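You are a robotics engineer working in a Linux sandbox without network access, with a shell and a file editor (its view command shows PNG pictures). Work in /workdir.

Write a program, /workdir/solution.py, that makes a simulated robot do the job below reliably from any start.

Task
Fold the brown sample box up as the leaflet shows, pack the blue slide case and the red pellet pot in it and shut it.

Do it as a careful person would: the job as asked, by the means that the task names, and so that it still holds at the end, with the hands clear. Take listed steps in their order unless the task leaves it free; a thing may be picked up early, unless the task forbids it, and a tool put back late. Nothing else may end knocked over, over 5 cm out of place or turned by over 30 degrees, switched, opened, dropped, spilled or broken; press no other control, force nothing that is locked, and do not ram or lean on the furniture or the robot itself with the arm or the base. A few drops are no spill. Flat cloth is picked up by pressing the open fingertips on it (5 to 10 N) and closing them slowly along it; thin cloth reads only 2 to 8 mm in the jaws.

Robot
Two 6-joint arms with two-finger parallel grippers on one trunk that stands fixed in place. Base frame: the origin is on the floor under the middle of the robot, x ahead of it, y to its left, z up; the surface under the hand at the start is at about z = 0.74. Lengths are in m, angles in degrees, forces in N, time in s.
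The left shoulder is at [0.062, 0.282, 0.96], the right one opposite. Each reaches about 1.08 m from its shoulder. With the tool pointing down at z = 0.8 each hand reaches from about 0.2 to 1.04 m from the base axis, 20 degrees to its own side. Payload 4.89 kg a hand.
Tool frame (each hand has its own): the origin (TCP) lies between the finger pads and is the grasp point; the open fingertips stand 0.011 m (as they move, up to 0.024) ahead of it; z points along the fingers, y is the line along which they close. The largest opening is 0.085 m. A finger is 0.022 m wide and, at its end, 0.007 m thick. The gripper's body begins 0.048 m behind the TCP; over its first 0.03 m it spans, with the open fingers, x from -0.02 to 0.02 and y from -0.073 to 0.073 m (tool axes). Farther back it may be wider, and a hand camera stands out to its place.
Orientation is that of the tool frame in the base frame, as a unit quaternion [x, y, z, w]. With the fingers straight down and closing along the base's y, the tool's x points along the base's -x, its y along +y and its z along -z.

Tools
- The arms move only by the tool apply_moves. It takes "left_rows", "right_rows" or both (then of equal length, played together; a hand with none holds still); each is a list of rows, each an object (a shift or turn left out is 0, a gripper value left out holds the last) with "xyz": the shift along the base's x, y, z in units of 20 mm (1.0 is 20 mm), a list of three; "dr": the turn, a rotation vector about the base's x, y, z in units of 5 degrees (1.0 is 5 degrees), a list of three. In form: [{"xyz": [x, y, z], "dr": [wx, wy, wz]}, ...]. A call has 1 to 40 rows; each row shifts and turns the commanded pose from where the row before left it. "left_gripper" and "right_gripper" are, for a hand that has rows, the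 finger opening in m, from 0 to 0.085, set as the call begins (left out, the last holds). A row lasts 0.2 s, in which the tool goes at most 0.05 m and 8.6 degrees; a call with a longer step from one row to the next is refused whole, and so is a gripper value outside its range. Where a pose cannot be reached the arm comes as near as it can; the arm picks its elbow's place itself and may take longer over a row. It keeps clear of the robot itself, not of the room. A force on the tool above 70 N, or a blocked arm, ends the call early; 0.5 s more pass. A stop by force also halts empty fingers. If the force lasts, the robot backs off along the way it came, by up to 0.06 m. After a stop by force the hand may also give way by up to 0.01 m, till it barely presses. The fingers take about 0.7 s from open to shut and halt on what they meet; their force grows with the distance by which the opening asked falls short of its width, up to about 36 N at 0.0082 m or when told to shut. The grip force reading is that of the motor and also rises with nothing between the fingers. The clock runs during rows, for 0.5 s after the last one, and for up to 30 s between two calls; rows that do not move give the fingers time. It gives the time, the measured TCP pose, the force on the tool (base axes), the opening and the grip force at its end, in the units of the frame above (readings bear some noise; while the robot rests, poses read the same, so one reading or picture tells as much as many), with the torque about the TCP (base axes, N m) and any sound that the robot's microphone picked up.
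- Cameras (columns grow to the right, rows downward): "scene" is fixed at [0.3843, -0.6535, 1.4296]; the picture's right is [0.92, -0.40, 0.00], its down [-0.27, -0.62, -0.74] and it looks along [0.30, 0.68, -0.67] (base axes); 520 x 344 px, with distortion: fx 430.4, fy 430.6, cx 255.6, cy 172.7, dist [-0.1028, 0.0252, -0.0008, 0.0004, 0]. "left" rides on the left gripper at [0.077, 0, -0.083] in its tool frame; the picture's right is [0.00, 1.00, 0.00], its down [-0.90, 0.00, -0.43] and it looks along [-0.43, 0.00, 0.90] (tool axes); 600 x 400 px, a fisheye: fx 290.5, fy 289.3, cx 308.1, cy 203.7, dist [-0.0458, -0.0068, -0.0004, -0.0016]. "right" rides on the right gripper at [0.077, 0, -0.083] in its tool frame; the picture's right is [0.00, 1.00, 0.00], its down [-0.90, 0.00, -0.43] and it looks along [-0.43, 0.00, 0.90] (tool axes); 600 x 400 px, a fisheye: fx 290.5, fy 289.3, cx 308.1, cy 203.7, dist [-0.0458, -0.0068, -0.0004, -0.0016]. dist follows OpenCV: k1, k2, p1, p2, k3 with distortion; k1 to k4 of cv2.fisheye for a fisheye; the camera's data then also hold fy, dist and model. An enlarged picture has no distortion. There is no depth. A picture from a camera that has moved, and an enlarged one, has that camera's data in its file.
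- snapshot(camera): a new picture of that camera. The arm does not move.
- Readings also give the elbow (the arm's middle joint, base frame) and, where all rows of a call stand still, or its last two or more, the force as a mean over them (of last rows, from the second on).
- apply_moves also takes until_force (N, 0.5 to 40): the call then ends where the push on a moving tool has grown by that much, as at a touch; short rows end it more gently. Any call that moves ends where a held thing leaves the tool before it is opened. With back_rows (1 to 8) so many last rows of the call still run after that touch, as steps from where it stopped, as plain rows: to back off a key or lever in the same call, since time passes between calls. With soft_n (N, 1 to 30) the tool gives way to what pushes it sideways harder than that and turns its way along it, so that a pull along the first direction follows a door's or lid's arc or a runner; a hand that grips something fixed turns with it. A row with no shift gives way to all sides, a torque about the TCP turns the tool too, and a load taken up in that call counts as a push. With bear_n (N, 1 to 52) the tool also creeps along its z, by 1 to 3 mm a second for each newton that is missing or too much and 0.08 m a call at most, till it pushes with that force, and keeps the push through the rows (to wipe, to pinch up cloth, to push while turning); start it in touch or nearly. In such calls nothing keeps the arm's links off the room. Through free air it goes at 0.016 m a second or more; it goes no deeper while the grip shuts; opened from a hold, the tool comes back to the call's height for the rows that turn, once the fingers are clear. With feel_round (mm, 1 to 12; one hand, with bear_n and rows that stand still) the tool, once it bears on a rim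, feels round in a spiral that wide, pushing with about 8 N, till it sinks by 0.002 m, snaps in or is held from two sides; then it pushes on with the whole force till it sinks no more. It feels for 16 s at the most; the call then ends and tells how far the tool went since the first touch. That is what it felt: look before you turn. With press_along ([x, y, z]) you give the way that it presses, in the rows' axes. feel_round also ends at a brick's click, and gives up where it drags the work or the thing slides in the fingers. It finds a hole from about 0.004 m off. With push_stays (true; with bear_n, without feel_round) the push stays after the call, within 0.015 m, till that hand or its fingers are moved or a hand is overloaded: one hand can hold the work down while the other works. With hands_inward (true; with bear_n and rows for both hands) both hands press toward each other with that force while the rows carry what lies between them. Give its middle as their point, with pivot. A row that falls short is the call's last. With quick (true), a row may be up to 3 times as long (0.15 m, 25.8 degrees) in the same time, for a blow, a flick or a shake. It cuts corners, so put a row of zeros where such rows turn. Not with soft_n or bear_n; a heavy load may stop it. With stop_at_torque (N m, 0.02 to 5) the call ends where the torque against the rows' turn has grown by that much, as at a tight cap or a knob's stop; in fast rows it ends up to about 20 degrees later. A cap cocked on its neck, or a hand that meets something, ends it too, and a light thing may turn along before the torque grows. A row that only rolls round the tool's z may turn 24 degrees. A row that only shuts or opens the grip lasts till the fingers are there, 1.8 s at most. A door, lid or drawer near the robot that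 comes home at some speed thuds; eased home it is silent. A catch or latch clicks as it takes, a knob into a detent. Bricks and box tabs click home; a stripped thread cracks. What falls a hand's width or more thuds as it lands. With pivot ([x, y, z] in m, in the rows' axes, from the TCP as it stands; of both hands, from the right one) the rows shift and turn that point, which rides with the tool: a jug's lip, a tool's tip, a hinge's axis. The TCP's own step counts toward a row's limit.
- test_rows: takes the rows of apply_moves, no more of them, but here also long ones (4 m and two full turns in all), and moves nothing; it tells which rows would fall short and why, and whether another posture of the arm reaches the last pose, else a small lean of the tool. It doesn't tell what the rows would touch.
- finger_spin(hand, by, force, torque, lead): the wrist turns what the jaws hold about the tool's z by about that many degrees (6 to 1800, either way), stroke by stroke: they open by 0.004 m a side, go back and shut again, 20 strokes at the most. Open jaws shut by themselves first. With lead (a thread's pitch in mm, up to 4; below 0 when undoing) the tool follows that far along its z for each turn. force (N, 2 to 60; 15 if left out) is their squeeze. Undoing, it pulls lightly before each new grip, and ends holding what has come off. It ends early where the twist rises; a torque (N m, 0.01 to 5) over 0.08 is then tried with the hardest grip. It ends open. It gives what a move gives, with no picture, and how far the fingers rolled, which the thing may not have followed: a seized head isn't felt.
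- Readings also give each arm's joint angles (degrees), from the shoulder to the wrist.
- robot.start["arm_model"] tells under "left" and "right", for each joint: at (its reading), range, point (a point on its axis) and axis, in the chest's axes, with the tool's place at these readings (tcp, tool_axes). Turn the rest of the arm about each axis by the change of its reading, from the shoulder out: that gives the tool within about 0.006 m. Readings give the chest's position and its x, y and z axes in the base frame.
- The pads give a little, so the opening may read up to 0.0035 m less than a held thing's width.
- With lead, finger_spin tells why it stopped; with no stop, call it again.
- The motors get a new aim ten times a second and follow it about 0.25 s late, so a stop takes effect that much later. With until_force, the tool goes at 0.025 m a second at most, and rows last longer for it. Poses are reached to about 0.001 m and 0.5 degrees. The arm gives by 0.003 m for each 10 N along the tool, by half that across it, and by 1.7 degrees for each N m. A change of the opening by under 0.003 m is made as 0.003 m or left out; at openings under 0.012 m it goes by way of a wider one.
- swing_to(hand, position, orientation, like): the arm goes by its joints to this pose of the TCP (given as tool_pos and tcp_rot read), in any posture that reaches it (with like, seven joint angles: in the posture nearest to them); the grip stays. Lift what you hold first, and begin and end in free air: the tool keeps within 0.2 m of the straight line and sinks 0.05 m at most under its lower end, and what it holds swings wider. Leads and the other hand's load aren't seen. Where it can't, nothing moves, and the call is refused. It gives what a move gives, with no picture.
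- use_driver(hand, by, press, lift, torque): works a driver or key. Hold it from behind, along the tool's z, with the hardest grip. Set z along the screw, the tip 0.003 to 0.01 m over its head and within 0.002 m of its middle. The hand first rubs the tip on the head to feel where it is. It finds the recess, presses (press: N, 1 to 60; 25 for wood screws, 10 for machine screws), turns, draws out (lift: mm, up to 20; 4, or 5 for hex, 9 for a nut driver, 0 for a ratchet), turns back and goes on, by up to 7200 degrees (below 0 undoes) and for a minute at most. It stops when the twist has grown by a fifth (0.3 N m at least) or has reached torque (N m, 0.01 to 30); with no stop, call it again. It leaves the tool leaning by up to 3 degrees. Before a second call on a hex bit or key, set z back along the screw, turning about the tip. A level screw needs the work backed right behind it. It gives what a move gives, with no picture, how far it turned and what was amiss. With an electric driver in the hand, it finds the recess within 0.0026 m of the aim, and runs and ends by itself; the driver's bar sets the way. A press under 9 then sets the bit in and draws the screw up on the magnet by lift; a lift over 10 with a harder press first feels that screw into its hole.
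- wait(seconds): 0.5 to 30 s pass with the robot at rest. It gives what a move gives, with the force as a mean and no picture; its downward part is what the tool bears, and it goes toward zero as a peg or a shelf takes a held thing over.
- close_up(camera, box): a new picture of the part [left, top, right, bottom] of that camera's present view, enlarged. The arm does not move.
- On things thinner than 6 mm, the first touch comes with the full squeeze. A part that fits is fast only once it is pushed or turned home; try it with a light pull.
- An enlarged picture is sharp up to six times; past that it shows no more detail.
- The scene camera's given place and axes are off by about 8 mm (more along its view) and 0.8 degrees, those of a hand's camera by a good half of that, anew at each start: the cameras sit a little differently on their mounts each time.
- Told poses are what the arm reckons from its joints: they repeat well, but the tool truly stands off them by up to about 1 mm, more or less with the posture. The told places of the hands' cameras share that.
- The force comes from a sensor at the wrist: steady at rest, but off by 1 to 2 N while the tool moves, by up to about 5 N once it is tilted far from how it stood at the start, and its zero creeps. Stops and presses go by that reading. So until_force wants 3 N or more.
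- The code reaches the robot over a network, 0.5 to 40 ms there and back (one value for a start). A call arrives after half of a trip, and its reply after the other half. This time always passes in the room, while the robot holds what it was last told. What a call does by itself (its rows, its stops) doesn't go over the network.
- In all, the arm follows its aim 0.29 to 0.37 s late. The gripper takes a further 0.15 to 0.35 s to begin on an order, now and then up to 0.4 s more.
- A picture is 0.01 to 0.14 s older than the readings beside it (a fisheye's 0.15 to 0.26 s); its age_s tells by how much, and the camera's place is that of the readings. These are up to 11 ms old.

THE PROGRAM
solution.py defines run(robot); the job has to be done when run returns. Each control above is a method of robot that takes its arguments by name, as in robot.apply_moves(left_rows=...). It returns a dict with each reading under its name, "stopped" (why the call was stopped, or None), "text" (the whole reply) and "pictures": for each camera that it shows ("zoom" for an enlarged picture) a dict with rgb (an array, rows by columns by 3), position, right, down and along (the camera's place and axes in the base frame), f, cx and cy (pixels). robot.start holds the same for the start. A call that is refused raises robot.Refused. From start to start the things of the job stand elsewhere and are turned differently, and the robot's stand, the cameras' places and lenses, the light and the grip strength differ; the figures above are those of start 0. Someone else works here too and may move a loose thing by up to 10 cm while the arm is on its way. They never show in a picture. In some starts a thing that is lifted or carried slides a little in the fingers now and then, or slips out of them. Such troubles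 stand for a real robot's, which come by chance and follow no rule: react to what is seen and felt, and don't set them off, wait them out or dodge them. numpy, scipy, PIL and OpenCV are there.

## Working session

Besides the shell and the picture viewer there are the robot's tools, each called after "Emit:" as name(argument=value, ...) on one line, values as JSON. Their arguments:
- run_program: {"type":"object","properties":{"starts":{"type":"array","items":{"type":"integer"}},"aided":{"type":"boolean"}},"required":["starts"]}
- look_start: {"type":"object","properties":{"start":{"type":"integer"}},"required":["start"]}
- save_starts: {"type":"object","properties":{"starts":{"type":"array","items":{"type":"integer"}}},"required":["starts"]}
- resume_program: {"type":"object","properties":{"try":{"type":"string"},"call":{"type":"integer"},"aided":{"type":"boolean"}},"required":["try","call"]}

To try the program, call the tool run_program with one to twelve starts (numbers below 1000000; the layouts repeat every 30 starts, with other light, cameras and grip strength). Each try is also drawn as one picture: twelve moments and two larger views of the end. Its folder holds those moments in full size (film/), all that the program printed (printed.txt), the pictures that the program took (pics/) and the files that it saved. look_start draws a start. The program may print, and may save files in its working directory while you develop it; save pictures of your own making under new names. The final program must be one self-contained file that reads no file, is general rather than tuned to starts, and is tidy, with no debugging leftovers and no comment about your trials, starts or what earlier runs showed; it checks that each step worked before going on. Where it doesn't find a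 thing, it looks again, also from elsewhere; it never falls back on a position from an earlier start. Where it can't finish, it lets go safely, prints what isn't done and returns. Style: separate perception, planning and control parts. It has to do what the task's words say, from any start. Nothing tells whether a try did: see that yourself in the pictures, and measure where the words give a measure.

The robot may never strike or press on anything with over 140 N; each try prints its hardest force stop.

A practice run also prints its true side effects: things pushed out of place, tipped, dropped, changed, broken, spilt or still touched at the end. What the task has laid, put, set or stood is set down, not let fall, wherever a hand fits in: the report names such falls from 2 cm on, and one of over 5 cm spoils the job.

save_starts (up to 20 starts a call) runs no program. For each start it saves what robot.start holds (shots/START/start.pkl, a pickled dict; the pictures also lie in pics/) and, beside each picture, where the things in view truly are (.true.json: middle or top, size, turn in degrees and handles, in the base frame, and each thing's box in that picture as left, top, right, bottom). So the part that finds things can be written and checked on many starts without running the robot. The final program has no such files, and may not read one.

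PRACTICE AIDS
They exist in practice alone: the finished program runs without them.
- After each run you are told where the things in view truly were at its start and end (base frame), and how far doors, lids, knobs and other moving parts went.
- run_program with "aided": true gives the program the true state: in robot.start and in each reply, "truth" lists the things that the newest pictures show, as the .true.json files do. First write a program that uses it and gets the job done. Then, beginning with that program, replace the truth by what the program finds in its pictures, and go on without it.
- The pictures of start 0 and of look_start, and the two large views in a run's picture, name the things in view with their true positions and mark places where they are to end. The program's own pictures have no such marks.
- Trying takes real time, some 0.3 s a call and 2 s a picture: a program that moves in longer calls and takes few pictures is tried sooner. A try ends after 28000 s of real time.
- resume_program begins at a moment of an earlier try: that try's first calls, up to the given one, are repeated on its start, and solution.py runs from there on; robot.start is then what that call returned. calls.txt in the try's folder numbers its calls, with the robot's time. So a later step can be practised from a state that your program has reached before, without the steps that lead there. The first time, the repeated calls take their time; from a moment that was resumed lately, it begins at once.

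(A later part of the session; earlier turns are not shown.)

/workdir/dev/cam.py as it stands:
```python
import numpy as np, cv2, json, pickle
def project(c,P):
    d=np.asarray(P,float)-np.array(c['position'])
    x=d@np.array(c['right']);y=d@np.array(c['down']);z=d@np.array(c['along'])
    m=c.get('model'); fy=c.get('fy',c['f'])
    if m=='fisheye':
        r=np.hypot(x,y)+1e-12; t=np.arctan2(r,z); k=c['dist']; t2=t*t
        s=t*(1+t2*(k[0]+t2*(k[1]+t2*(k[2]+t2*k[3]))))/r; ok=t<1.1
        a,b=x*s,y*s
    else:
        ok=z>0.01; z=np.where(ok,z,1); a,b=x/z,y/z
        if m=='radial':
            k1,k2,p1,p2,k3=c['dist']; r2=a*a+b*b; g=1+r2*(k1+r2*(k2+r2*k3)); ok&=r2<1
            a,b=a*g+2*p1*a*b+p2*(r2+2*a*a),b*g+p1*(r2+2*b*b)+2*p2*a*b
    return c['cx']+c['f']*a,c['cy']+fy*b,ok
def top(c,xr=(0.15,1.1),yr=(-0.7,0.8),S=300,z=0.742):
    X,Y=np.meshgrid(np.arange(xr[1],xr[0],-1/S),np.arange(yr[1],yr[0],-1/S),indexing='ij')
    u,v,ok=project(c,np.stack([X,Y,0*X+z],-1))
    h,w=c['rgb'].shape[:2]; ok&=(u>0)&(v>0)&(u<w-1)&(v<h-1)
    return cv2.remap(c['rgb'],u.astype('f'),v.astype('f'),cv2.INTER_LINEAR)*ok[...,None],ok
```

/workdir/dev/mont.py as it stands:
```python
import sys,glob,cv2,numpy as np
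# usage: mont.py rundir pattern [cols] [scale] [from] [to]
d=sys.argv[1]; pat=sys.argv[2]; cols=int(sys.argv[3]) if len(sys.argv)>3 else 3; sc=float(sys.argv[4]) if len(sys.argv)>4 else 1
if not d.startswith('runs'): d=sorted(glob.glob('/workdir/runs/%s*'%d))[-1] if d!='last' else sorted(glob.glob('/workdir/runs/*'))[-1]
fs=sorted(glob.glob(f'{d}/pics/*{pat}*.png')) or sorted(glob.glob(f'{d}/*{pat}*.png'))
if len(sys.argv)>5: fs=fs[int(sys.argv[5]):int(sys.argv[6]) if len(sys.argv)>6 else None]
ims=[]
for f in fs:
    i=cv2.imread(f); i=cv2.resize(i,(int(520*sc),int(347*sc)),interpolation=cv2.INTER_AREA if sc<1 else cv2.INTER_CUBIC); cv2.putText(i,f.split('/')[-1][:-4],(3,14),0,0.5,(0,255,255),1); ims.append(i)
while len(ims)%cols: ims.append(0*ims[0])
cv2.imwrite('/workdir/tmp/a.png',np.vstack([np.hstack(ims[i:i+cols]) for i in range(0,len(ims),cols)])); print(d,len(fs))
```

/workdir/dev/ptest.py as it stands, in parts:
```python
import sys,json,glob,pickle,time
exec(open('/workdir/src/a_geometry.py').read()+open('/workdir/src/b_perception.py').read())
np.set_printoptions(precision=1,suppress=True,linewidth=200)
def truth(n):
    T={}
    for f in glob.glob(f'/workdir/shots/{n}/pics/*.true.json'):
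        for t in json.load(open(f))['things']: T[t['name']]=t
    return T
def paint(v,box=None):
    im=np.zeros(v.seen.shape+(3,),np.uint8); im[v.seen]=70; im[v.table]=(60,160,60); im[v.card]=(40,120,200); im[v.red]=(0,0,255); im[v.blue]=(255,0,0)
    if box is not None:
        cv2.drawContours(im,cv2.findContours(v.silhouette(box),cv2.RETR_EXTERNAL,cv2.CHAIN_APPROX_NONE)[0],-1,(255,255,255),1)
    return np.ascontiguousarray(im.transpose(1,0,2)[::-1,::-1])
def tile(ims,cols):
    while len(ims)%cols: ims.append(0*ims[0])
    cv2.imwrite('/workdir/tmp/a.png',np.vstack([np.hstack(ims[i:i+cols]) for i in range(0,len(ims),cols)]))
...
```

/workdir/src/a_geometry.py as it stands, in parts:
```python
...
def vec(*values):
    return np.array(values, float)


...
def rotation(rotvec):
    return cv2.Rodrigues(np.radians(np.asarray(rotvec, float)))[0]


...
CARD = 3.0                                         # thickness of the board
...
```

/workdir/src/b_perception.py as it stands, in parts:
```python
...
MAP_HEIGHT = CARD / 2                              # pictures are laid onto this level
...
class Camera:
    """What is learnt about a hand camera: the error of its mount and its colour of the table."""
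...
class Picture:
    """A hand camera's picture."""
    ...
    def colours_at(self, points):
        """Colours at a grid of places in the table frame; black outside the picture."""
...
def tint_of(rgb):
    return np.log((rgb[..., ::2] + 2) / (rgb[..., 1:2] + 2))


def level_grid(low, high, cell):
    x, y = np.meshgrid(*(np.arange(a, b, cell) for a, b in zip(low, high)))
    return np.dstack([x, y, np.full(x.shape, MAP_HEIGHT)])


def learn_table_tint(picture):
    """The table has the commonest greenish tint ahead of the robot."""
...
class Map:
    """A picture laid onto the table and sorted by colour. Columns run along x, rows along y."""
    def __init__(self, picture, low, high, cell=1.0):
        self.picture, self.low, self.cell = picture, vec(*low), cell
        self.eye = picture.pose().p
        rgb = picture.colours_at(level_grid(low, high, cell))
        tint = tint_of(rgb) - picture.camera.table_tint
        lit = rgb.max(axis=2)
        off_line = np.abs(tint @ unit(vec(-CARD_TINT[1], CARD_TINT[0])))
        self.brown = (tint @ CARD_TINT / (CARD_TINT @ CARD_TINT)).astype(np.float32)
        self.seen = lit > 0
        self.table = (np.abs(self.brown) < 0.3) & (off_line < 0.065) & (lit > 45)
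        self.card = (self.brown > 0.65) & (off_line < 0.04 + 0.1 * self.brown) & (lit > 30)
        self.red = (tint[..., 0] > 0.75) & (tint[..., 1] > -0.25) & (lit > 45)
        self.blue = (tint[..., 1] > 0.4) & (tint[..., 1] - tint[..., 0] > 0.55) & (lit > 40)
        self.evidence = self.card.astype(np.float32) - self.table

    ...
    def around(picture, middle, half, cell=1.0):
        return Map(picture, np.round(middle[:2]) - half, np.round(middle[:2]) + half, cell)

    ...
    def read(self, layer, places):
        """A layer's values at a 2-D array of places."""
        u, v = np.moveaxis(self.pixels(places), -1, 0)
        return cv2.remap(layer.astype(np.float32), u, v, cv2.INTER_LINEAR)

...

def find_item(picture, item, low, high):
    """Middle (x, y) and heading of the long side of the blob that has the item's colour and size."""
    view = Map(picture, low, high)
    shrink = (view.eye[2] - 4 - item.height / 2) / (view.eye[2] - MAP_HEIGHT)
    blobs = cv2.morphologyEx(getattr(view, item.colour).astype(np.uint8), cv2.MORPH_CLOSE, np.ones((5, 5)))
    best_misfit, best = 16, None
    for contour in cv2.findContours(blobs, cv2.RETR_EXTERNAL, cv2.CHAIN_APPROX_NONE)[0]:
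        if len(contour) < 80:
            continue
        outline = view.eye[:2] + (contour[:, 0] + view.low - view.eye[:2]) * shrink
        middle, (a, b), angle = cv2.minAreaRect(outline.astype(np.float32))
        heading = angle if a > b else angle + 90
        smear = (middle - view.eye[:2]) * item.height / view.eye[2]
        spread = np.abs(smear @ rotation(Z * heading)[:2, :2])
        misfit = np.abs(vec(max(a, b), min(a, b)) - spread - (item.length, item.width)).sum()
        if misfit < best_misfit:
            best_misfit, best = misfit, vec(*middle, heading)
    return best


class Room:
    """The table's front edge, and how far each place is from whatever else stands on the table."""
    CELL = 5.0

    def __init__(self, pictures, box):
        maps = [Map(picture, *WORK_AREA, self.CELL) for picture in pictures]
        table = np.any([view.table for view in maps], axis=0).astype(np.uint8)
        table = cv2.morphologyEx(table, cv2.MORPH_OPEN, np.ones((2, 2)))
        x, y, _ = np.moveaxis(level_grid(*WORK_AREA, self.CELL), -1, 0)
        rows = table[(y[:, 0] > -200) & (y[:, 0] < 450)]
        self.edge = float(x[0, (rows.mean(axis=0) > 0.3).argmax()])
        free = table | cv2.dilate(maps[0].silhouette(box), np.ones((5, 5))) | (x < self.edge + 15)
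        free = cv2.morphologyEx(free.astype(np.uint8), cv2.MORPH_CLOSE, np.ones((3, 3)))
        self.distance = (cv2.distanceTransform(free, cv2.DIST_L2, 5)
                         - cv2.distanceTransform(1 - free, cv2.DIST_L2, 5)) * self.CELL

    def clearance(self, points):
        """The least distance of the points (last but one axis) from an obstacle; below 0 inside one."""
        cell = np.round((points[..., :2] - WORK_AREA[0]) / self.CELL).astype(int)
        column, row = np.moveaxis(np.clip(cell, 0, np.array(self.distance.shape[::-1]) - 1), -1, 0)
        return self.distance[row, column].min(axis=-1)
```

```bash
cd /workdir; for r in 023 024 025 016 017; do echo "## $r"; sed -n '/^def run/,$p' runs/${r}_start1/solution.py; done; echo; cut -c1-230 runs/016_start1/printed.txt; cut -c1-230 runs/017_start1/printed.txt;  cut -c1-230 runs/014_start18/printed.txt
```

```text
## 023
def run(robot):
    A=Dev(robot); box1(A,0.4735,0.1385)
    A.take(robot.wait(seconds=3)); A.rep('wait')
    p,R=A.aim('left'); T=p+R[:,2]*reach(0.016)
    for k in range(3):
        A.one('left',[(p,R)]*2,0.019); A.one('left',[(p,R)]*4,0.0); A.rep('again')
    A.ang('left')
    for a in (4,8,12,6,0,-4,0):
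        A.one('left',[turned(p,R,T-Y*0.008,Rx(a))]*2); A.rep('rot %d'%a); heard(A)
        if a in (12,0): A.ang('left')
## 024
def run(robot):
    A=Dev(robot); box1(A,0.4735,0.1385)
    A.go(left=[A.aim('left')]*3,right=[A.aim('right')]*3,grip={'left':0.04,'right':0.04})
    A.go(**{h:(A.aim(h)[0]+Z*0.12,A.aim(h)[1]) for h in HANDS},free=True); A.fresh(); A.ang('left')
    for hand in HANDS:
        o=other(hand); sx=out(hand)[0]
        h=Hinge(V(sx*0.087,0.18,0.0015),sx*X,Z,0.033)
        A.go(**{hand:h.pad(h.at(h.L+0.008,0,0.1),86,0.085,-Y),o:holdpose(o,-sx*0.045,0.17,0.1)},grip={hand:0.085,o:0},free=True)
        hold(A,o,-sx*0.045,0.17,35)
        foldflat(A,hand,h,-Y,178,N0=14)
        if hand=='left': up(A,o)
    h=Hinge(V(0.015,0.2306,0.0015),Y,Z,0.033)
    A.one('right',h.pad(h.at(h.L+0.008,0,0.1),86,0.085,X),0.085,free=True)
    foldflat(A,'right',h,X,178,N0=19)
    up(A,'left')
## 025
def run(robot):
    A=Dev(robot); box1(A,0.467,0.165,-110)
    A.go(**{h:(A.aim(h)[0]+Z*0.06,A.aim(h)[1]) for h in HANDS},free=True); A.fresh()
    h=Hinge(V(0.015,0.2306,0.0015),Y,Z,0.033)
    A.go(right=h.pad(h.at(h.L+0.008,0,0.1),86,0.085,X),left=holdpose('left',-0.045,0.19,0.1),grip={'right':0.085},free=True)
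    hold(A,'left',-0.045,0.19,45)
    foldflat(A,'right',h,X,168,N0=19)
    up(A,'left',0.1); up(A,'right',0.05); A.fresh()
    gripside(A,'left',-0.02,z=0.012)
    g=A.aim('left'); w=0.05
    h=Hinge(V(0.015,0.0665,0.0015),Y,Z,0.1641)
    A.go(left=turned(*g,V(0,-0.0665,0),Rx(4)),right=h.pad(h.at(h.L+0.02,0,0.08),65,w,X),grip={'right':w},free=True)
    A.one('right',[h.pad(h.at(h.L+0.015,0,0.002),65,w,X),h.pad(h.at(h.L-0.002,0,0.002),65,w,X)],step=0.01); A.rep('under'); A.ang('right')
    A.one('left',(g[0]-Z*0.005,g[1]),step=0.006); A.rep('down')
## 016
def run(robot):
    A=Dev(robot); A.setbox()
    for hand,top in (('left',140),('right',140)):
        o=other(hand); sx=out(hand)[0]
        h=Hinge(V(sx*0.0915,0,0.0015),sx*X,Z,0.0415)
        A.go(**{hand:h.pad(h.at(h.L+0.008,0,0.09),86,0.085,-Y),o:holdpose(o,-sx*0.05,0,0.09)},grip={hand:0.085,o:0},free=True)
        hold(A,o,-sx*0.05,0)
        foldflat(A,hand,h,-Y,top)
        if hand=='left': up(A,o)
    for sy,top in ((-1,155),(1,170)): ear(A,'right',sy,68,top)
    up(A,'left')
    A.go(left=tip(V(-0.13,0,0.1),frame(-Z,-X)),right=holdpose('right',0.05,0,0.09),free=True)
    hold(A,'right',0.05,0)
    for sy,top in ((-1,162),(1,178)): ear(A,'left',sy,68,top)
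    up(A,'right')
    A.ang('scene')
## 017
def run(robot):
    A=Dev(robot); box1(A)
    for sy in (-1,1): ear(A,'right',sy,68,140)
    up(A,'left')
    A.go(left=tip(V(-0.13,0,0.1),frame(-Z,-X)),right=holdpose('right',0.05,0,0.09),free=True)
    hold(A,'right',0.05,0)
    for sy in (-1,1): ear(A,'left',sy,68,140)
    up(A,'right')
    h=Hinge(V(0.012,-0.0665,0.0015),-Y,Z,0.087)
    A.go(right=h.pad(h.at(h.L+0.008,0,0.1),86,0.085,X),left=holdpose('left',-0.055,0.025,0.09),grip={'right':0.085},free=True)
    hold(A,'left',-0.055,0.025)
    front1(A,'right',0.012)

box [0.4715 0.139  0.74  ] -105.03202609244374
hold [ 1.3084 -4.101  20.2   ]
  table z 0.1 cmd -0.5 f 2.3; d 2.7 N 4.9
  table z 0.1 cmd -0.5 f 2.3; d 4.2 N 10.4
  table z 0.1 cmd -0.5 f 2.3; d 4.6 N 10.5
  lifted l tip[-79.1  -0.2  29.9] F[-6.6  1.  -0.7] w85.5
  top l tip[-44.5  -0.2  27.6] F[-2.1 -0.6  4.5] w50.4
      LS 134.2 (array([1., 1., 1.]), -105.0, 0)
      LS 68.2 (array([1., 1., 1.]), -105.0, 0)
hold [ 1.4998 -6.7417 29.7   ]
  table z -0.0 cmd -0.5 f 3.6; d 2.7 N 10.3
  table z -0.0 cmd -0.5 f 3.6; d 3.0 N 10.4
  table z -0.0 cmd -0.5 f 3.6; d 3.4 N 11.9
  lifted r tip[79.7  0.6 29.5] F[8.4 2.4 1.5] w85.5
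  top r tip[44.3  0.2 28. ] F[3.7 0.2 3.2] w50.8
      LS 68.2 RS 134.7 (array([-0.,  1.,  1.]), -105.0, 0)
      LS 68.2 RBE -1.0 RFE -1.0 RS 68.8 (array([-0.,  1.,  1.]), -105.0, 0)
  ear r tip[ 79.  -37.5  11.9] F[-0.5 -0.2  0.2] w0.0
      LS 68.2 RBE -1.0 RFE 170.1 RS 63.8 (array([-0.,  1.,  1.]), -105.0, 0)
      LS 68.2 RBE -1.0 RFE 88.4 RS 63.8 (array([-0.,  1.,  1.]), -105.0, 0)
  ear r tip[86.2 33.1 12.9] F[-2.9  1.7  1.2] w0.0
      LS 68.2 RBE 172.0 RFE 88.3 RS 36.3 (array([-0.,  1.,  1.]), -105.0, 0)
      LS 68.2 RBE 90.6 RFE 88.3 RS 54.2 (array([-0.,  1.,  1.]), -105.0, 0)
hold [ 0.4624 -2.8786 19.8   ]
  ear l tip[-82.2 -35.7  11.9] F[ 0.9 -3.1  1.6] w0.0
      LFE 172.0 LS 50.7 RBE 90.5 RFE 88.3 RS 54.2 (array([-0.,  1.,  1.]), -105.0, 0)
      LFE 89.6 LS 54.4 RBE 90.5 RFE 88.3 RS 54.2 (array([-0.,  1.,  1.]), -105.0, 0)
  ear l tip[-89.8  31.8  13. ] F[2.2 1.5 2. ] w0.0
      LBE 172.0 LFE 89.6 LS 26.6 RBE 90.5 RFE 88.3 RS 54.2 (array([-1.,  1.,  1.]), -105.0, 0)
      LBE 91.6 LFE 89.6 LS 51.9 RBE 90.5 RFE 88.3 RS 54.2 (array([-1.,  1.,  1.]), -105.0, 0)
      LBE 91.6 LFE 89.6 LS 51.9 RBE 90.5 RFE 88.3 RS 54.2 (array([-0.,  1.,  2.]), -105.0, 0)
  ear r tip[ 73.2 -43.7  11.5] F[-0.7 -0.6  0.7] w0.0
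      LS 68.2 RBE -1.0 RFE 157.0 RS 66.1 (array([-0.,  0.,  1.]), -105.0, 0)
      LS 68.2 RBE -1.0 RFE 80.6 RS 65.6 (array([-0.,  0.,  1.]), -105.0, 0)
  ear r tip[73.2 43.6 12. ] F[-0.4  0.5  0. ] w0.0
      LS 68.2 RBE 157.9 RFE 80.6 RS 65.3 (array([-0.,  0.,  1.]), -105.0, 0)
      LS 68.2 RBE 81.0 RFE 80.6 RS 65.1 (array([-0.,  0.,  1.]), -105.0, 0)
   drift left [ -1.6  -1.1 -10.4]
hold [ 0.2244 -3.1495 22.4   ]
  ear l tip[-73.6 -44.2  12.2] F[-0.2 -1.5 -0.8] w0.0
      LFE 158.4 LS 63.7 RBE 81.0 RFE 80.6 RS 65.1 (array([ 0., -0.,  1.]), -105.0, 0)
      LFE 81.5 LS 63.6 RBE 81.0 RFE 80.6 RS 65.1 (array([-0.,  0.,  1.]), -105.0, 0)
  ear l tip[-73.6  44.2  11.5] F[0.1 0.3 0.3] w0.0
      LBE 158.6 LFE 81.5 LS 64.8 RBE 81.0 RFE 80.6 RS 65.1 (array([-0.,  0.,  1.]), -105.0, 0)
      LBE 81.1 LFE 81.5 LS 64.7 RBE 81.0 RFE 80.6 RS 65.1 (array([-0.,  0.,  1.]), -105.0, 0)
hold [ 2.807  -6.5978 28.2   ]
  table z -0.1 cmd -1.5 f 2.6; d 1.8 N 1.1
  table z -0.1 cmd -1.5 f 2.6; d 3.3 N 3.8
  table z -0.1 cmd -1.5 f 2.6; d 4.3 N 6.3
  table z -0.1 cmd -1.5 f 2.6; d 4.6 N 4.9
  table z -0.1 cmd -1.5 f 2.6; d 5.3 N 6.7
  lifted r tip[ 11.7 -78.6  65.9] F[-0.1 -0.  -0.4] w85.3
      LBE 81.1 LFE 81.5 LS 64.7 RBE 80.9 RFE 80.6 RS 65.1 (array([1., 2., 1.]), -105.0, 0)
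  up r tip[ 12.  -36.9  80.1] F[ 0.3 -0.  -0.8] w50.4
      LBE 81.1 LFE 81.5 LS 64.7 RBE 80.9 RFE 80.6 RS 65.1 (array([1., 2., 1.]), -105.0, 0)
  over r tip[ 11.9 -11.7  68.9] F[ 0.6 -0.6 -1.2] w50.4
      LBE 81.1 LFE 81.5 LS 64.7 RBE 80.9 RFE 80.6 RS 65.1 (array([1., 2., 1.]), -105.0, 0)
  over r tip[11.6 -9.  35.8] F[-0.2  0.  -1. ] w50.4
      LBE 81.1 LFE 81.5 LS 64.7 RBE 80.9 RFE 80.6 RS 65.1 (array([1., 2., 1.]), -105.0, 0)
      LBE 81.1 LFE 81.5 LS 64.7 RBE 80.9 RFE 80.6 RS 65.1 (array([1., 2., 1.]), -105.0, 0)
box [0.5373 0.1029 0.74  ] -58.13865252698104
[ 0.2183 -0.8497  1.0437] [ 0.4723  0.864  -0.1744]
```

```bash
cd /workdir; grep -l close_up runs/00[2-4]*/calls.txt; ls runs/002_start1/pics runs/003_start1/pics | head -50
```

```text
runs/002_start1/calls.txt
runs/003_start1/calls.txt
runs/004_start1/calls.txt
runs/002_start1/pics:
000_left.json
000_left.png
000_right.json
000_right.png
000_scene.json
000_scene.png
001_zoom.json
001_zoom.png
002_zoom.json
002_zoom.png
003_zoom.json
003_zoom.png
004_zoom.json
004_zoom.png
005_zoom.json
005_zoom.png
006_zoom.json
006_zoom.png
007_zoom.json
007_zoom.png
008_zoom.json
008_zoom.png

runs/003_start1/pics:
000_left.json
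000_left.png
000_right.json
000_right.png
000_scene.json
000_scene.png
014_zoom.json
014_zoom.png
018_scene.json
018_scene.png
020_scene.json
020_scene.png
022_scene.json
022_scene.png
024_scene.json
024_scene.png
026_scene.json
026_scene.png
028_scene.json
028_scene.png
030_scene.json
030_scene.png
032_scene.json
032_scene.png
033_zoom.json
```

```bash
cd /workdir; python3 dev/mont.py 002 zoom 3 0.9
```

```text
/workdir/runs/002_start1 8
```

View /workdir/tmp/a.png

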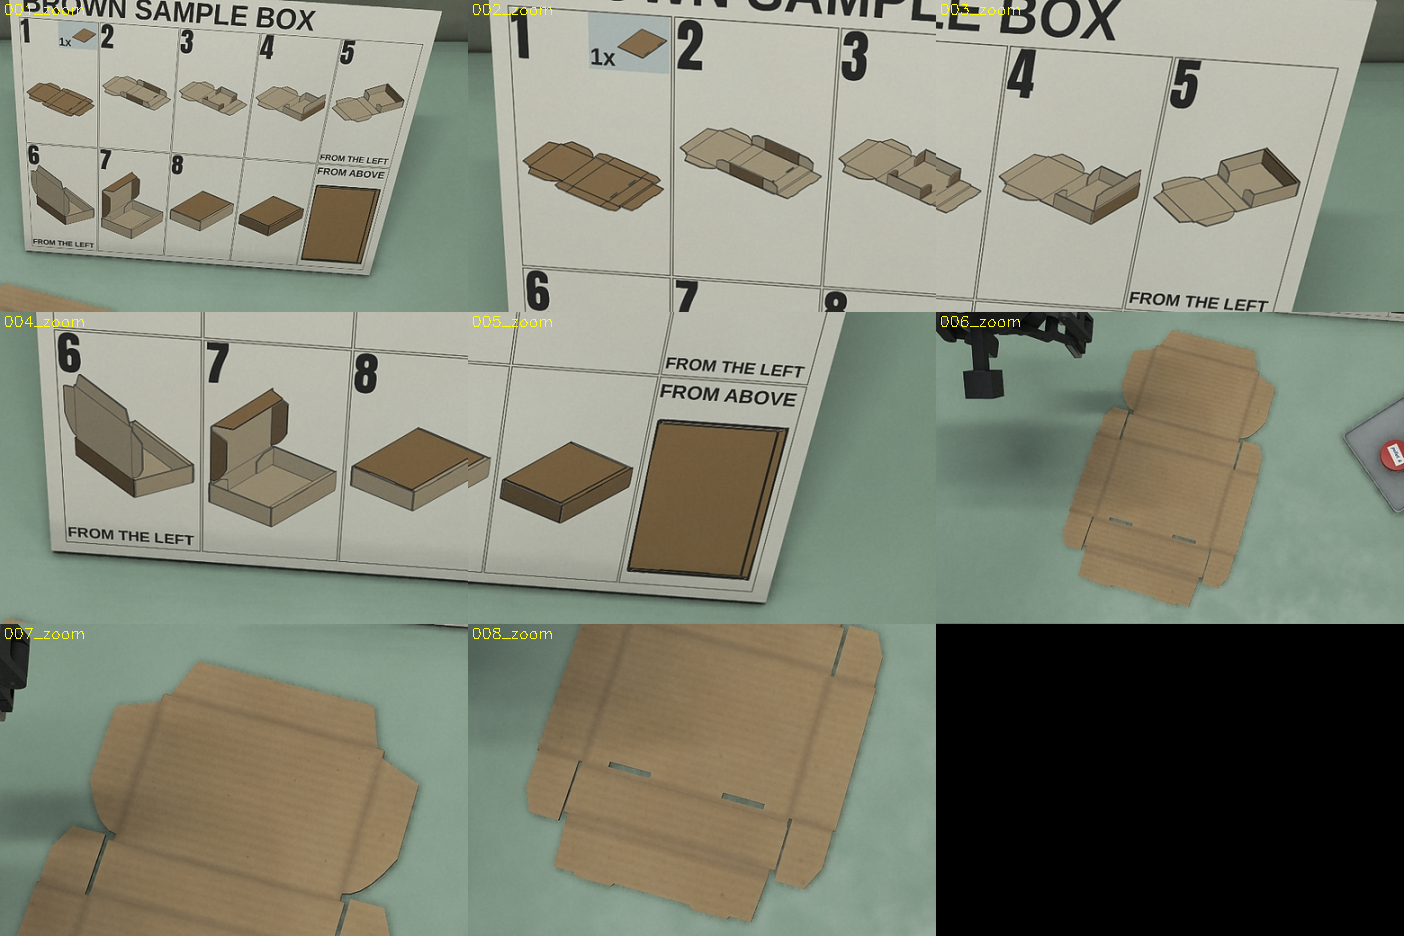

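```bash
cd /workdir; cat tmp/lay.py; python3 - <<'E'
import json,glob
for n in range(20):
    T={}
    for f in glob.glob(f'/workdir/shots/{n}/pics/*.true.json'):
        for t in json.load(open(f))['things']: T[t['name']]=t
    print(n,*[(k.split()[-1],[round(x*1000) for x in v['centre'][:2]],round(v.get('yaw',0))) for k,v in T.items() if not k.startswith('brown sample box ') and 'goal' not in k])
print(T.keys())
E
```

```text
import json,glob,numpy as np,cv2,sys,pickle
sys.path.insert(0,'dev')
from cam import *
ims=[]
for n in range(20):
    s=pickle.load(open(f'shots/{n}/start.pkl','rb'))
    acc=None
    for k in ('scene','right','left'):
        im,ok=top(s['pictures'][k],xr=(0.2,1.05),yr=(-0.45,0.8),S=300)
        if acc is None: acc=im.copy()
        else:
            m=ok&((im.max(2)>50)|(acc.max(2)==0)); acc[m]=im[m]
    acc=np.ascontiguousarray(acc[...,::-1]); 
    for y in (0,0.5): cv2.line(acc,(int((0.8-y)*300),0),(int((0.8-y)*300),300),(0,0,255),1)
    cv2.line(acc,(0,int(0.55*300)),(400,int(0.55*300)),(0,0,255),1)
    cv2.putText(acc,str(n),(3,16),0,0.6,(0,255,255),2); ims.append(acc)
cv2.imwrite('tmp/a.png',np.vstack([np.hstack(ims[i:i+4]) for i in range(0,20,4)]))
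0 ('box', [517, 131], -108) ('case', [563, -196], 62) ('pot', [627, -236], 48) ('tray', [597, -217], 58)
1 ('box', [472, 139], -105) ('case', [569, -280], -143) ('pot', [528, -217], -157) ('tray', [548, -247], -147) ('cloth', [630, -482], 0)
2 ('box', [486, 233], -58) ('case', [373, -30], 21) ('pot', [394, -102], 7) ('tray', [384, -68], 17)
3 ('box', [517, 191], -31) ('case', [423, -81], 73) ('pot', [493, -109], 59) ('tray', [461, -96], 69)
4 ('box', [567, 259], -95) ('case', [517, 24], 33) ('pot', [553, -41], 19) ('tray', [536, -11], 29) ('cloth', [730, -332], 0)
5 ('box', [502, 227], 6) ('case', [458, -103], 131) ('pot', [518, -57], 117) ('tray', [490, -78], 127)
6 ('box', [419, 185], -84) ('case', [544, -48], -78) ('pot', [469, -58], -92) ('tray', [504, -53], -82) ('cloth', [630, -332], 0) ('leaflet', [871, -62], -81)
7 ('box', [494, 153], -120) ('case', [488, -215], -91) ('pot', [414, -209], -105) ('cloth', [630, -482], 0) ('tray', [448, -212], -95) ('leaflet', [896, -27], -81)
8 ('box', [522, 120], -1) ('case', [510, -177], -105) ('pot', [439, -152], -119) ('cloth', [630, -432], 0) ('tray', [472, -163], -109) ('leaflet', [893, 30], -72)
9 ('box', [458, 222], -122) ('case', [450, -53], 82) ('pot', [523, -68], 68) ('tray', [489, -61], 78)
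10 ('box', [519, 138], 160) ('case', [536, -270], 139) ('pot', [589, -217], 125) ('tray', [564, -241], 135) ('cloth', [630, -482], 0) ('leaflet', [875, -65], -82)
11 ('box', [624, 6], -33) ('case', [634, -300], -127) ('pot', [578, -251], -141) ('tray', [604, -274], -131)
12 ('box', [442, 245], 18) ('case', [551, -86], 176) ('pot', [562, -12], 162) ('tray', [556, -47], 172) ('leaflet', [872, 104], -72)
13 ('box', [471, 100], -80) ('case', [527, -121], 56) ('pot', [586, -168], 42) ('cloth', [630, -432], 0) ('tray', [559, -146], 52) ('leaflet', [906, -36], -75)
14 ('box', [473, 18], -49) ('case', [508, -287], -61) ('pot', [441, -319], -75) ('cloth', [630, -532], 0)
15 ('box', [516, 90], -97) ('case', [561, -207], -31) ('pot', [518, -268], -45) ('cloth', [680, -482], 0) ('tray', [538, -240], -35)
16 ('box', [541, 204], -152) ('case', [638, -95], 30) ('pot', [671, -162], 16) ('tray', [655, -131], 26)
17 ('box', [512, 157], 15) ('case', [469, -132], 15) ('pot', [483, -206], 1) ('cloth', [630, -432], 0) ('leaflet', [902, -90], -83)
18 ('box', [537, 103], -58) ('case', [623, -249], -161) ('pot', [604, -177], -175) ('tray', [613, -211], -165)
19 ('box', [552, 180], -82) ('case', [490, -125], -23) ('pot', [456, -192], -37) ('tray', [472, -160], -27)
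dict_keys(['brown sample box', 'blue slide case', 'brown sample box inside', 'red pellet pot', 'grey sample tray', 'brown sample box left back ear', 'brown sample box left lid wing', 'brown sample box left side', 'brown sample box back wall', 'brown sample box lid', 'brown sample box right front ear', 'brown sample box lid flap', 'brown sample box left front ear', 'brown sample box right side', 'brown sample box right back ear', 'brown sample box front wall'])
```

```bash
cd /workdir; python3 tmp/lay.py
```

```text
(no output)
```

View /workdir/tmp/a.png

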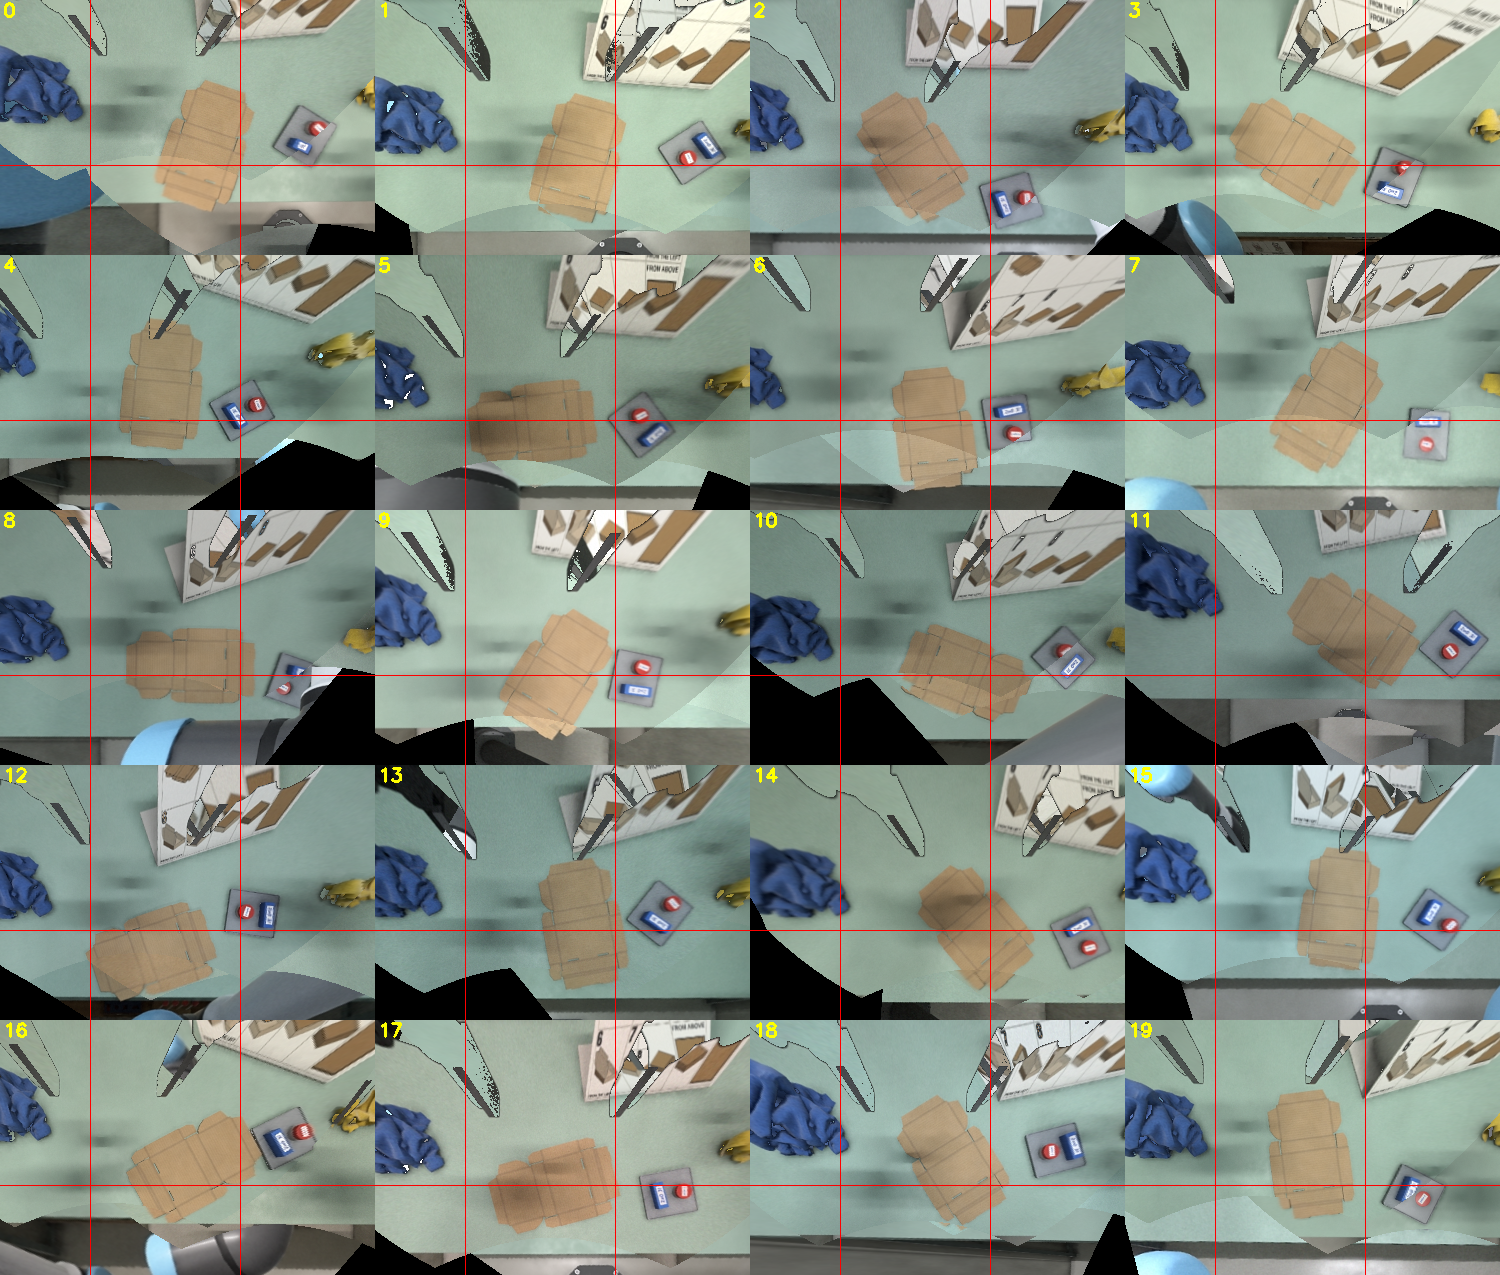

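```bash
cd /workdir; python3 - <<'E'
s=open('src/b_perception.py').read()
a=s.index('def find_item'); b=s.index('class Room')
s=s[:a]+'''def find_item(picture, item, low, high):
    """Middle (x, y) and heading of the long side of the patch that has the item's colour and size."""
    view = Map(picture, low, high)
    shrink = (view.eye[2] - CARD - item.height / 2) / (view.eye[2] - MAP_HEIGHT)
    coloured = cv2.morphologyEx(getattr(view, item.colour).astype(np.uint8), cv2.MORPH_OPEN, np.ones((3, 3)))
    count, patches = cv2.connectedComponents(cv2.dilate(coloured, np.ones((61, 61))))      # bridges the label
    best_misfit, best = 20, None
    for patch in range(1, count):
        pixels = np.argwhere((patches == patch) & (coloured > 0))[:, ::-1]
        outline = view.eye[:2] + (pixels + view.low - view.eye[:2]) * shrink
        middle, (a, b), angle = cv2.minAreaRect(outline.astype(np.float32))
        heading = angle if a > b else angle + 90
        smear = (middle - view.eye[:2]) * item.height / view.eye[2]
        spread = np.abs(smear @ rotation(Z * heading)[:2, :2])
        misfit = np.abs(vec(max(a, b), min(a, b)) - spread - (item.length, item.width)).sum()
        if misfit < best_misfit:
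            best_misfit, best = misfit, vec(*middle, heading)
    return best


'''+s[b:]
open('src/b_perception.py','w').write(s)
E
python3 dev/ptest.py
```

```text
0 [-1.3  1.5 -0.2] [1.7 0.7 0. ] 1.0 0.4 385.0 [None, [4, 1, 0], None, [6, 1, -3]]
1 [-4.  -2.9 -0.2] [-3.3 -2.4  0.1] 0.8 0.4 310.0 [[-2, -7, -2], [-1, -4, 0], [-1, -12, 67], None]
2 [-0.1  0.5 -0.2] [ 0.1 -0.2 -0.2] 0.8 0.4 370.0 [None, None, None, None]
3 [-2.1  2.3 -0.1] [-0.6 -2.  -0.1] 0.8 0.4 375.0 [None, None, None, None]
4 [-2.6  7.4 -0.5] [-1.8  2.4 -0.3] 0.8 0.4 380.0 [[-2, -1, 0], [9, -6, 19], None, None]
5 [-4.6 -2.8  0.3] [-0.2  1.   0.6] 0.8 0.4 340.0 [None, None, None, None]
6 [-7.9 -2.1  0.9] [-3.   1.7 -0.1] 0.9 0.5 355.0 [None, [-2, 1, 0], None, None]
7 [ 5.1 -1.  -0.4] [0.2 2.2 0.2] 0.9 0.5 515.0 [None, None, None, None]
8 [ 1.2 -4.4 -0.1] [-1.  -2.2  0.2] 0.9 0.4 575.0 [None, None, None, None]
9 [-0.  -0.5  0.3] [-3.6 -0.3  0.4] 0.9 0.4 365.0 [None, None, None, None]
10 [-5.2 -2.9 -0.6] [-2.7  0.4 -0.7] 0.8 0.4 515.0 [None, None, None, None]
11 [-1.4 -8.2  0.1] [-2.9 -2.4  0.1] 0.8 0.4 425.0 [[-4, -8, -1], [-2, -4, 0], [-2, -9, 51], [0, -2, 65]]
12 [-1.5 -2.2  0.3] [-2.5 -3.9  0.3] 0.8 0.4 370.0 [[-1, -7, -1], None, [-2, -11, -72], None]
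13 [-0.7  1.4  0.1] [0.9 0.3 0.8] 0.8 0.4 380.0 [[0, -3, -3], None, None, None]
14 [-1.6  0.2 -0.7] [-2.1  0.1 -0.4] 0.8 0.4 325.0 [[-2, -3, 0], [-1, 1, 1], None, None]
15 [-2.7 -0.2  1. ] [0.1 0.7 0.7] 0.8 0.4 405.0 [[3, -4, 1], [1, 0, 0], None, None]
16 [-4.3 -4.1 -0. ] [-2.3  2.3  0.2] 0.8 0.4 380.0 [None, [-1, 2, 0], None, [0, 1, -16]]
17 [-2.9 -2.5  0.3] [ 1.4 -0.3 -0.1] 0.8 0.4 305.0 [[0, -2, -2], None, None, None]
18 [ 3.7 -2.3 -0.5] [ 0.7 -3.2 -0.5] 0.8 0.4 360.0 [[0, -10, -1], [1, -6, -1], None, None]
19 [-2.  -0.5 -0.5] [-1.6  2.2 -0.5] 0.8 0.4 345.0 [None, None, None, None]
```

```bash
cd /workdir; cat > tmp/t.py <<'E'
import sys; sys.path.insert(0,'/workdir/dev')
from ptest import *
ims=[]
for n in range(20):
    s=pickle.load(open(f'/workdir/shots/{n}/start.pkl','rb')); T=truth(n)
    p=Picture(Camera(),s['pictures']['right']); learn_table_tint(p)
    c=(np.array(T['blue slide case']['centre'])+T['red pellet pot']['centre'])[:2]*500
    v=Map.around(p,c,90); rgb=p.colours_at(level_grid(np.round(c)-90,np.round(c)+90,1))
    ims+=[np.ascontiguousarray(rgb.astype(np.uint8)[...,::-1].transpose(1,0,2)[::-1,::-1]),paint(v)]
    t=tint_of(rgb)-p.camera.table_tint
    if v.red.any(): print(n,np.percentile(t[v.red],[10,50,90],axis=0).round(2).tolist(),np.percentile(t[v.blue],[10,50,90],axis=0).round(2).tolist() if v.blue.any() else '')
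tile(ims,8)
E
python3 tmp/t.py
```

```text
0 [[0.79, 0.02], [0.91, 0.04], [1.09, 0.05]] [[-0.19, 0.47], [-0.14, 0.51], [-0.11, 0.53]]
1 [[0.78, 0.04], [0.89, 0.05], [0.98, 0.06]] [[-0.24, 0.47], [-0.18, 0.53], [-0.12, 0.58]]
2 [[0.77, 0.05], [0.88, 0.05], [0.97, 0.06]] [[-0.13, 0.45], [-0.11, 0.47], [-0.1, 0.48]]
3 [[0.78, 0.04], [0.85, 0.05], [0.92, 0.06]] [[-0.12, 0.45], [-0.11, 0.46], [-0.1, 0.47]]
4 [[0.76, 0.06], [0.8, 0.06], [0.85, 0.07]] [[-0.16, 0.46], [-0.13, 0.5], [-0.1, 0.53]]
5 [[0.78, 0.04], [0.88, 0.05], [0.96, 0.06]] [[-0.12, 0.46], [-0.1, 0.48], [-0.09, 0.49]]
6 [[0.75, 0.07], [0.76, 0.07], [0.77, 0.08]] [[-0.16, 0.46], [-0.13, 0.48], [-0.1, 0.52]]
10 [[0.77, 0.05], [0.86, 0.06], [0.93, 0.07]] [[-0.13, 0.47], [-0.11, 0.5], [-0.09, 0.51]]
11 [[0.78, 0.04], [0.89, 0.06], [1.02, 0.07]] [[-0.24, 0.47], [-0.19, 0.53], [-0.13, 0.56]]
12 [[0.77, 0.04], [0.88, 0.06], [1.0, 0.08]] [[-0.2, 0.47], [-0.11, 0.49], [-0.09, 0.57]]
13 [[0.76, 0.06], [0.8, 0.06], [0.83, 0.07]] [[-0.24, 0.48], [-0.18, 0.53], [-0.12, 0.58]]
14 [[0.75, 0.06], [0.78, 0.06], [0.81, 0.07]] [[-0.15, 0.46], [-0.13, 0.49], [-0.11, 0.51]]
15 [[0.77, 0.05], [0.86, 0.06], [0.94, 0.08]] [[-0.26, 0.46], [-0.19, 0.53], [-0.13, 0.59]]
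16 [[0.84, 0.0], [1.01, 0.03], [1.14, 0.05]] [[-0.25, 0.47], [-0.19, 0.54], [-0.12, 0.58]]
17 [[0.75, 0.06], [0.77, 0.06], [0.78, 0.06]] [[-0.18, 0.45], [-0.13, 0.47], [-0.11, 0.53]]
18 [[0.77, 0.04], [0.86, 0.06], [0.96, 0.07]] [[-0.21, 0.46], [-0.16, 0.5], [-0.12, 0.56]]
19 [[0.76, 0.06], [0.8, 0.06], [0.85, 0.07]] [[-0.16, 0.46], [-0.14, 0.49], [-0.1, 0.51]]
```

View /workdir/tmp/a.png

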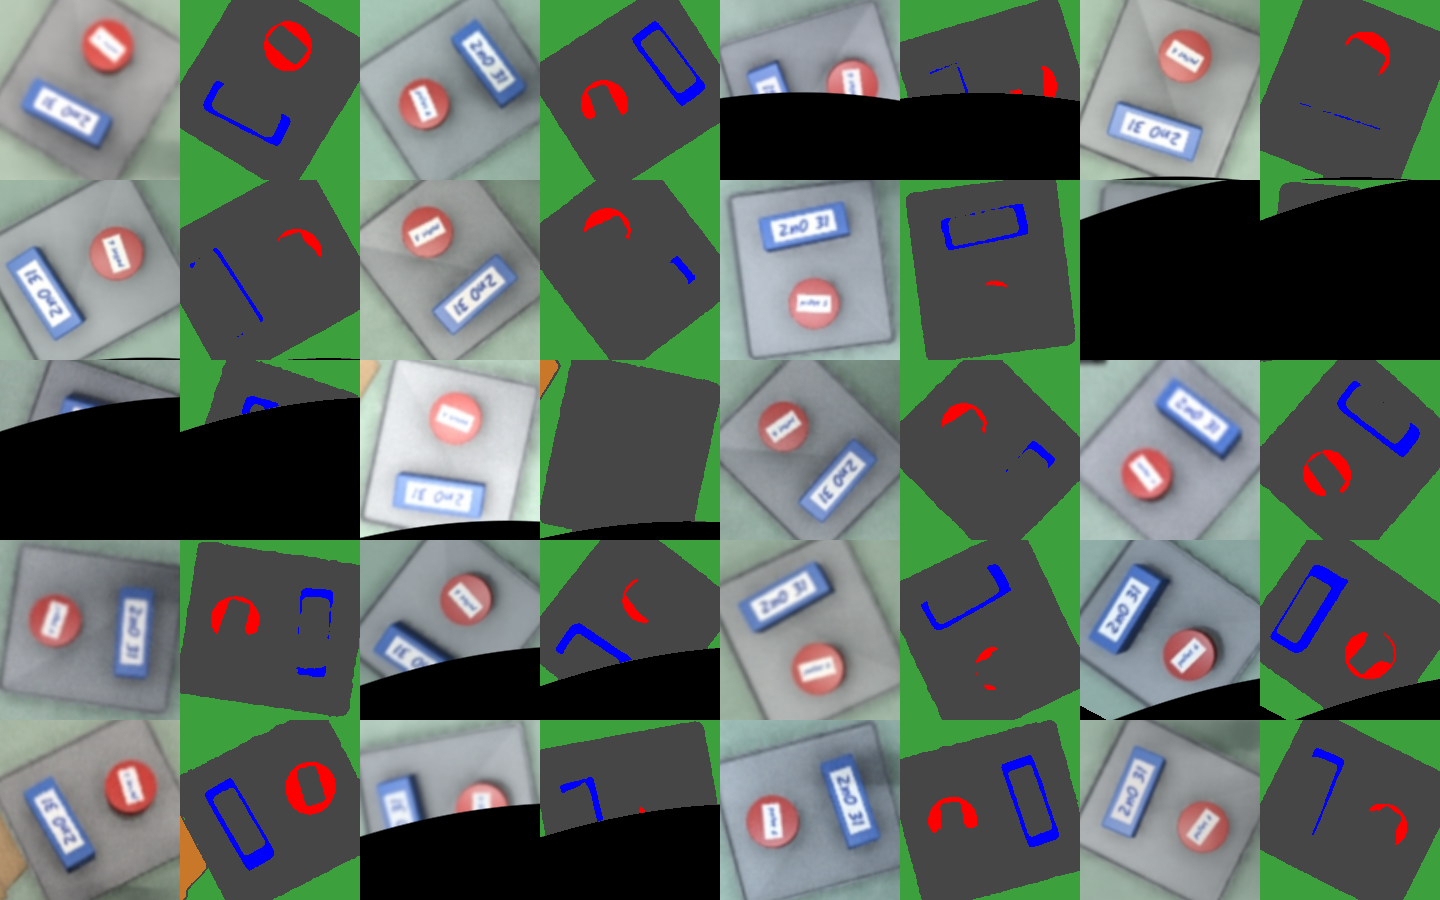

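```bash
cd /workdir; python3 - <<'E'
s=open('src/b_perception.py').read()
s=s.replace("self.red = (tint[..., 0] > 0.75) & (tint[..., 1] > -0.25) & (lit > 45)","self.red = (tint[..., 0] > 0.33) & (tint[..., 1] > -0.1 * tint[..., 0]) & (lit > 60)")
s=s.replace("self.blue = (tint[..., 1] > 0.4) & (tint[..., 1] - tint[..., 0] > 0.55) & (lit > 40)","self.blue = (tint[..., 1] > 0.2) & (tint[..., 1] - tint[..., 0] > 0.2) & (lit > 60)")
open('src/b_perception.py','w').write(s)
E
python3 dev/ptest.py | cut -d']' -f3-; python3 tmp/t.py >/dev/null
```

```text
 1.0 0.4 385.0 [None, [4, 1, 1], None, [6, 1, -48]]
 0.8 0.4 310.0 [[-2, -10, 1], [0, -3, 0], [-1, -13, 67], [0, -3, -23]]
 0.9 0.4 370.0 [None, None, None, [6, -3, 78]]
 0.9 0.4 375.0 [None, [-2, -3, -1], None, [-1, -3, -59]]
 0.8 0.5 380.0 [[-2, -2, 0], [-1, 3, 0], [1, -10, 71], [0, 2, 71]]
 0.9 0.4 340.0 [None, [1, -1, 0], [3, -9, -27], [3, 0, -27]]
 0.8 0.4 355.0 [[-5, 4, 1], [-2, 1, 0], None, [-2, 1, -88]]
 0.8 0.4 515.0 [None, None, None, None]
 0.8 0.4 575.0 [None, None, None, None]
 0.8 0.4 365.0 [[-4, -5, 0], [-4, 1, 0], [-2, -9, 22], [-3, 0, 22]]
 0.7 0.4 515.0 [None, [-6, 0, -1], None, [-5, 1, 55]]
 0.8 0.4 425.0 [[-3, -9, 0], [-1, -5, -1], [-2, -10, 51], [-1, -2, -39]]
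 0.8 0.4 370.0 [[-1, -9, -1], [-1, -7, 0], [-2, -12, -72], [0, -4, -72]]
 0.7 0.4 380.0 [[2, -6, 0], [7, 9, 0], [6, -11, 48], [1, 3, 48]]
 0.7 0.4 325.0 [[-2, -4, 1], [-1, 2, 0], [-4, -7, -15], [-3, 1, -15]]
 0.7 0.4 405.0 [[3, -5, 0], [0, 1, 0], None, [-1, 2, -45]]
 0.8 0.4 380.0 [None, [-1, 2, 0], None, [1, 1, -16]]
 0.8 0.4 305.0 [[0, -3, -1], None, [0, -9, 89], None]
 0.8 0.4 360.0 [[0, -11, -1], [1, -6, 0], [2, -15, -77], [1, -3, 85]]
 0.7 0.4 345.0 [None, [-1, 2, 0], None, [-1, 1, 37]]
```

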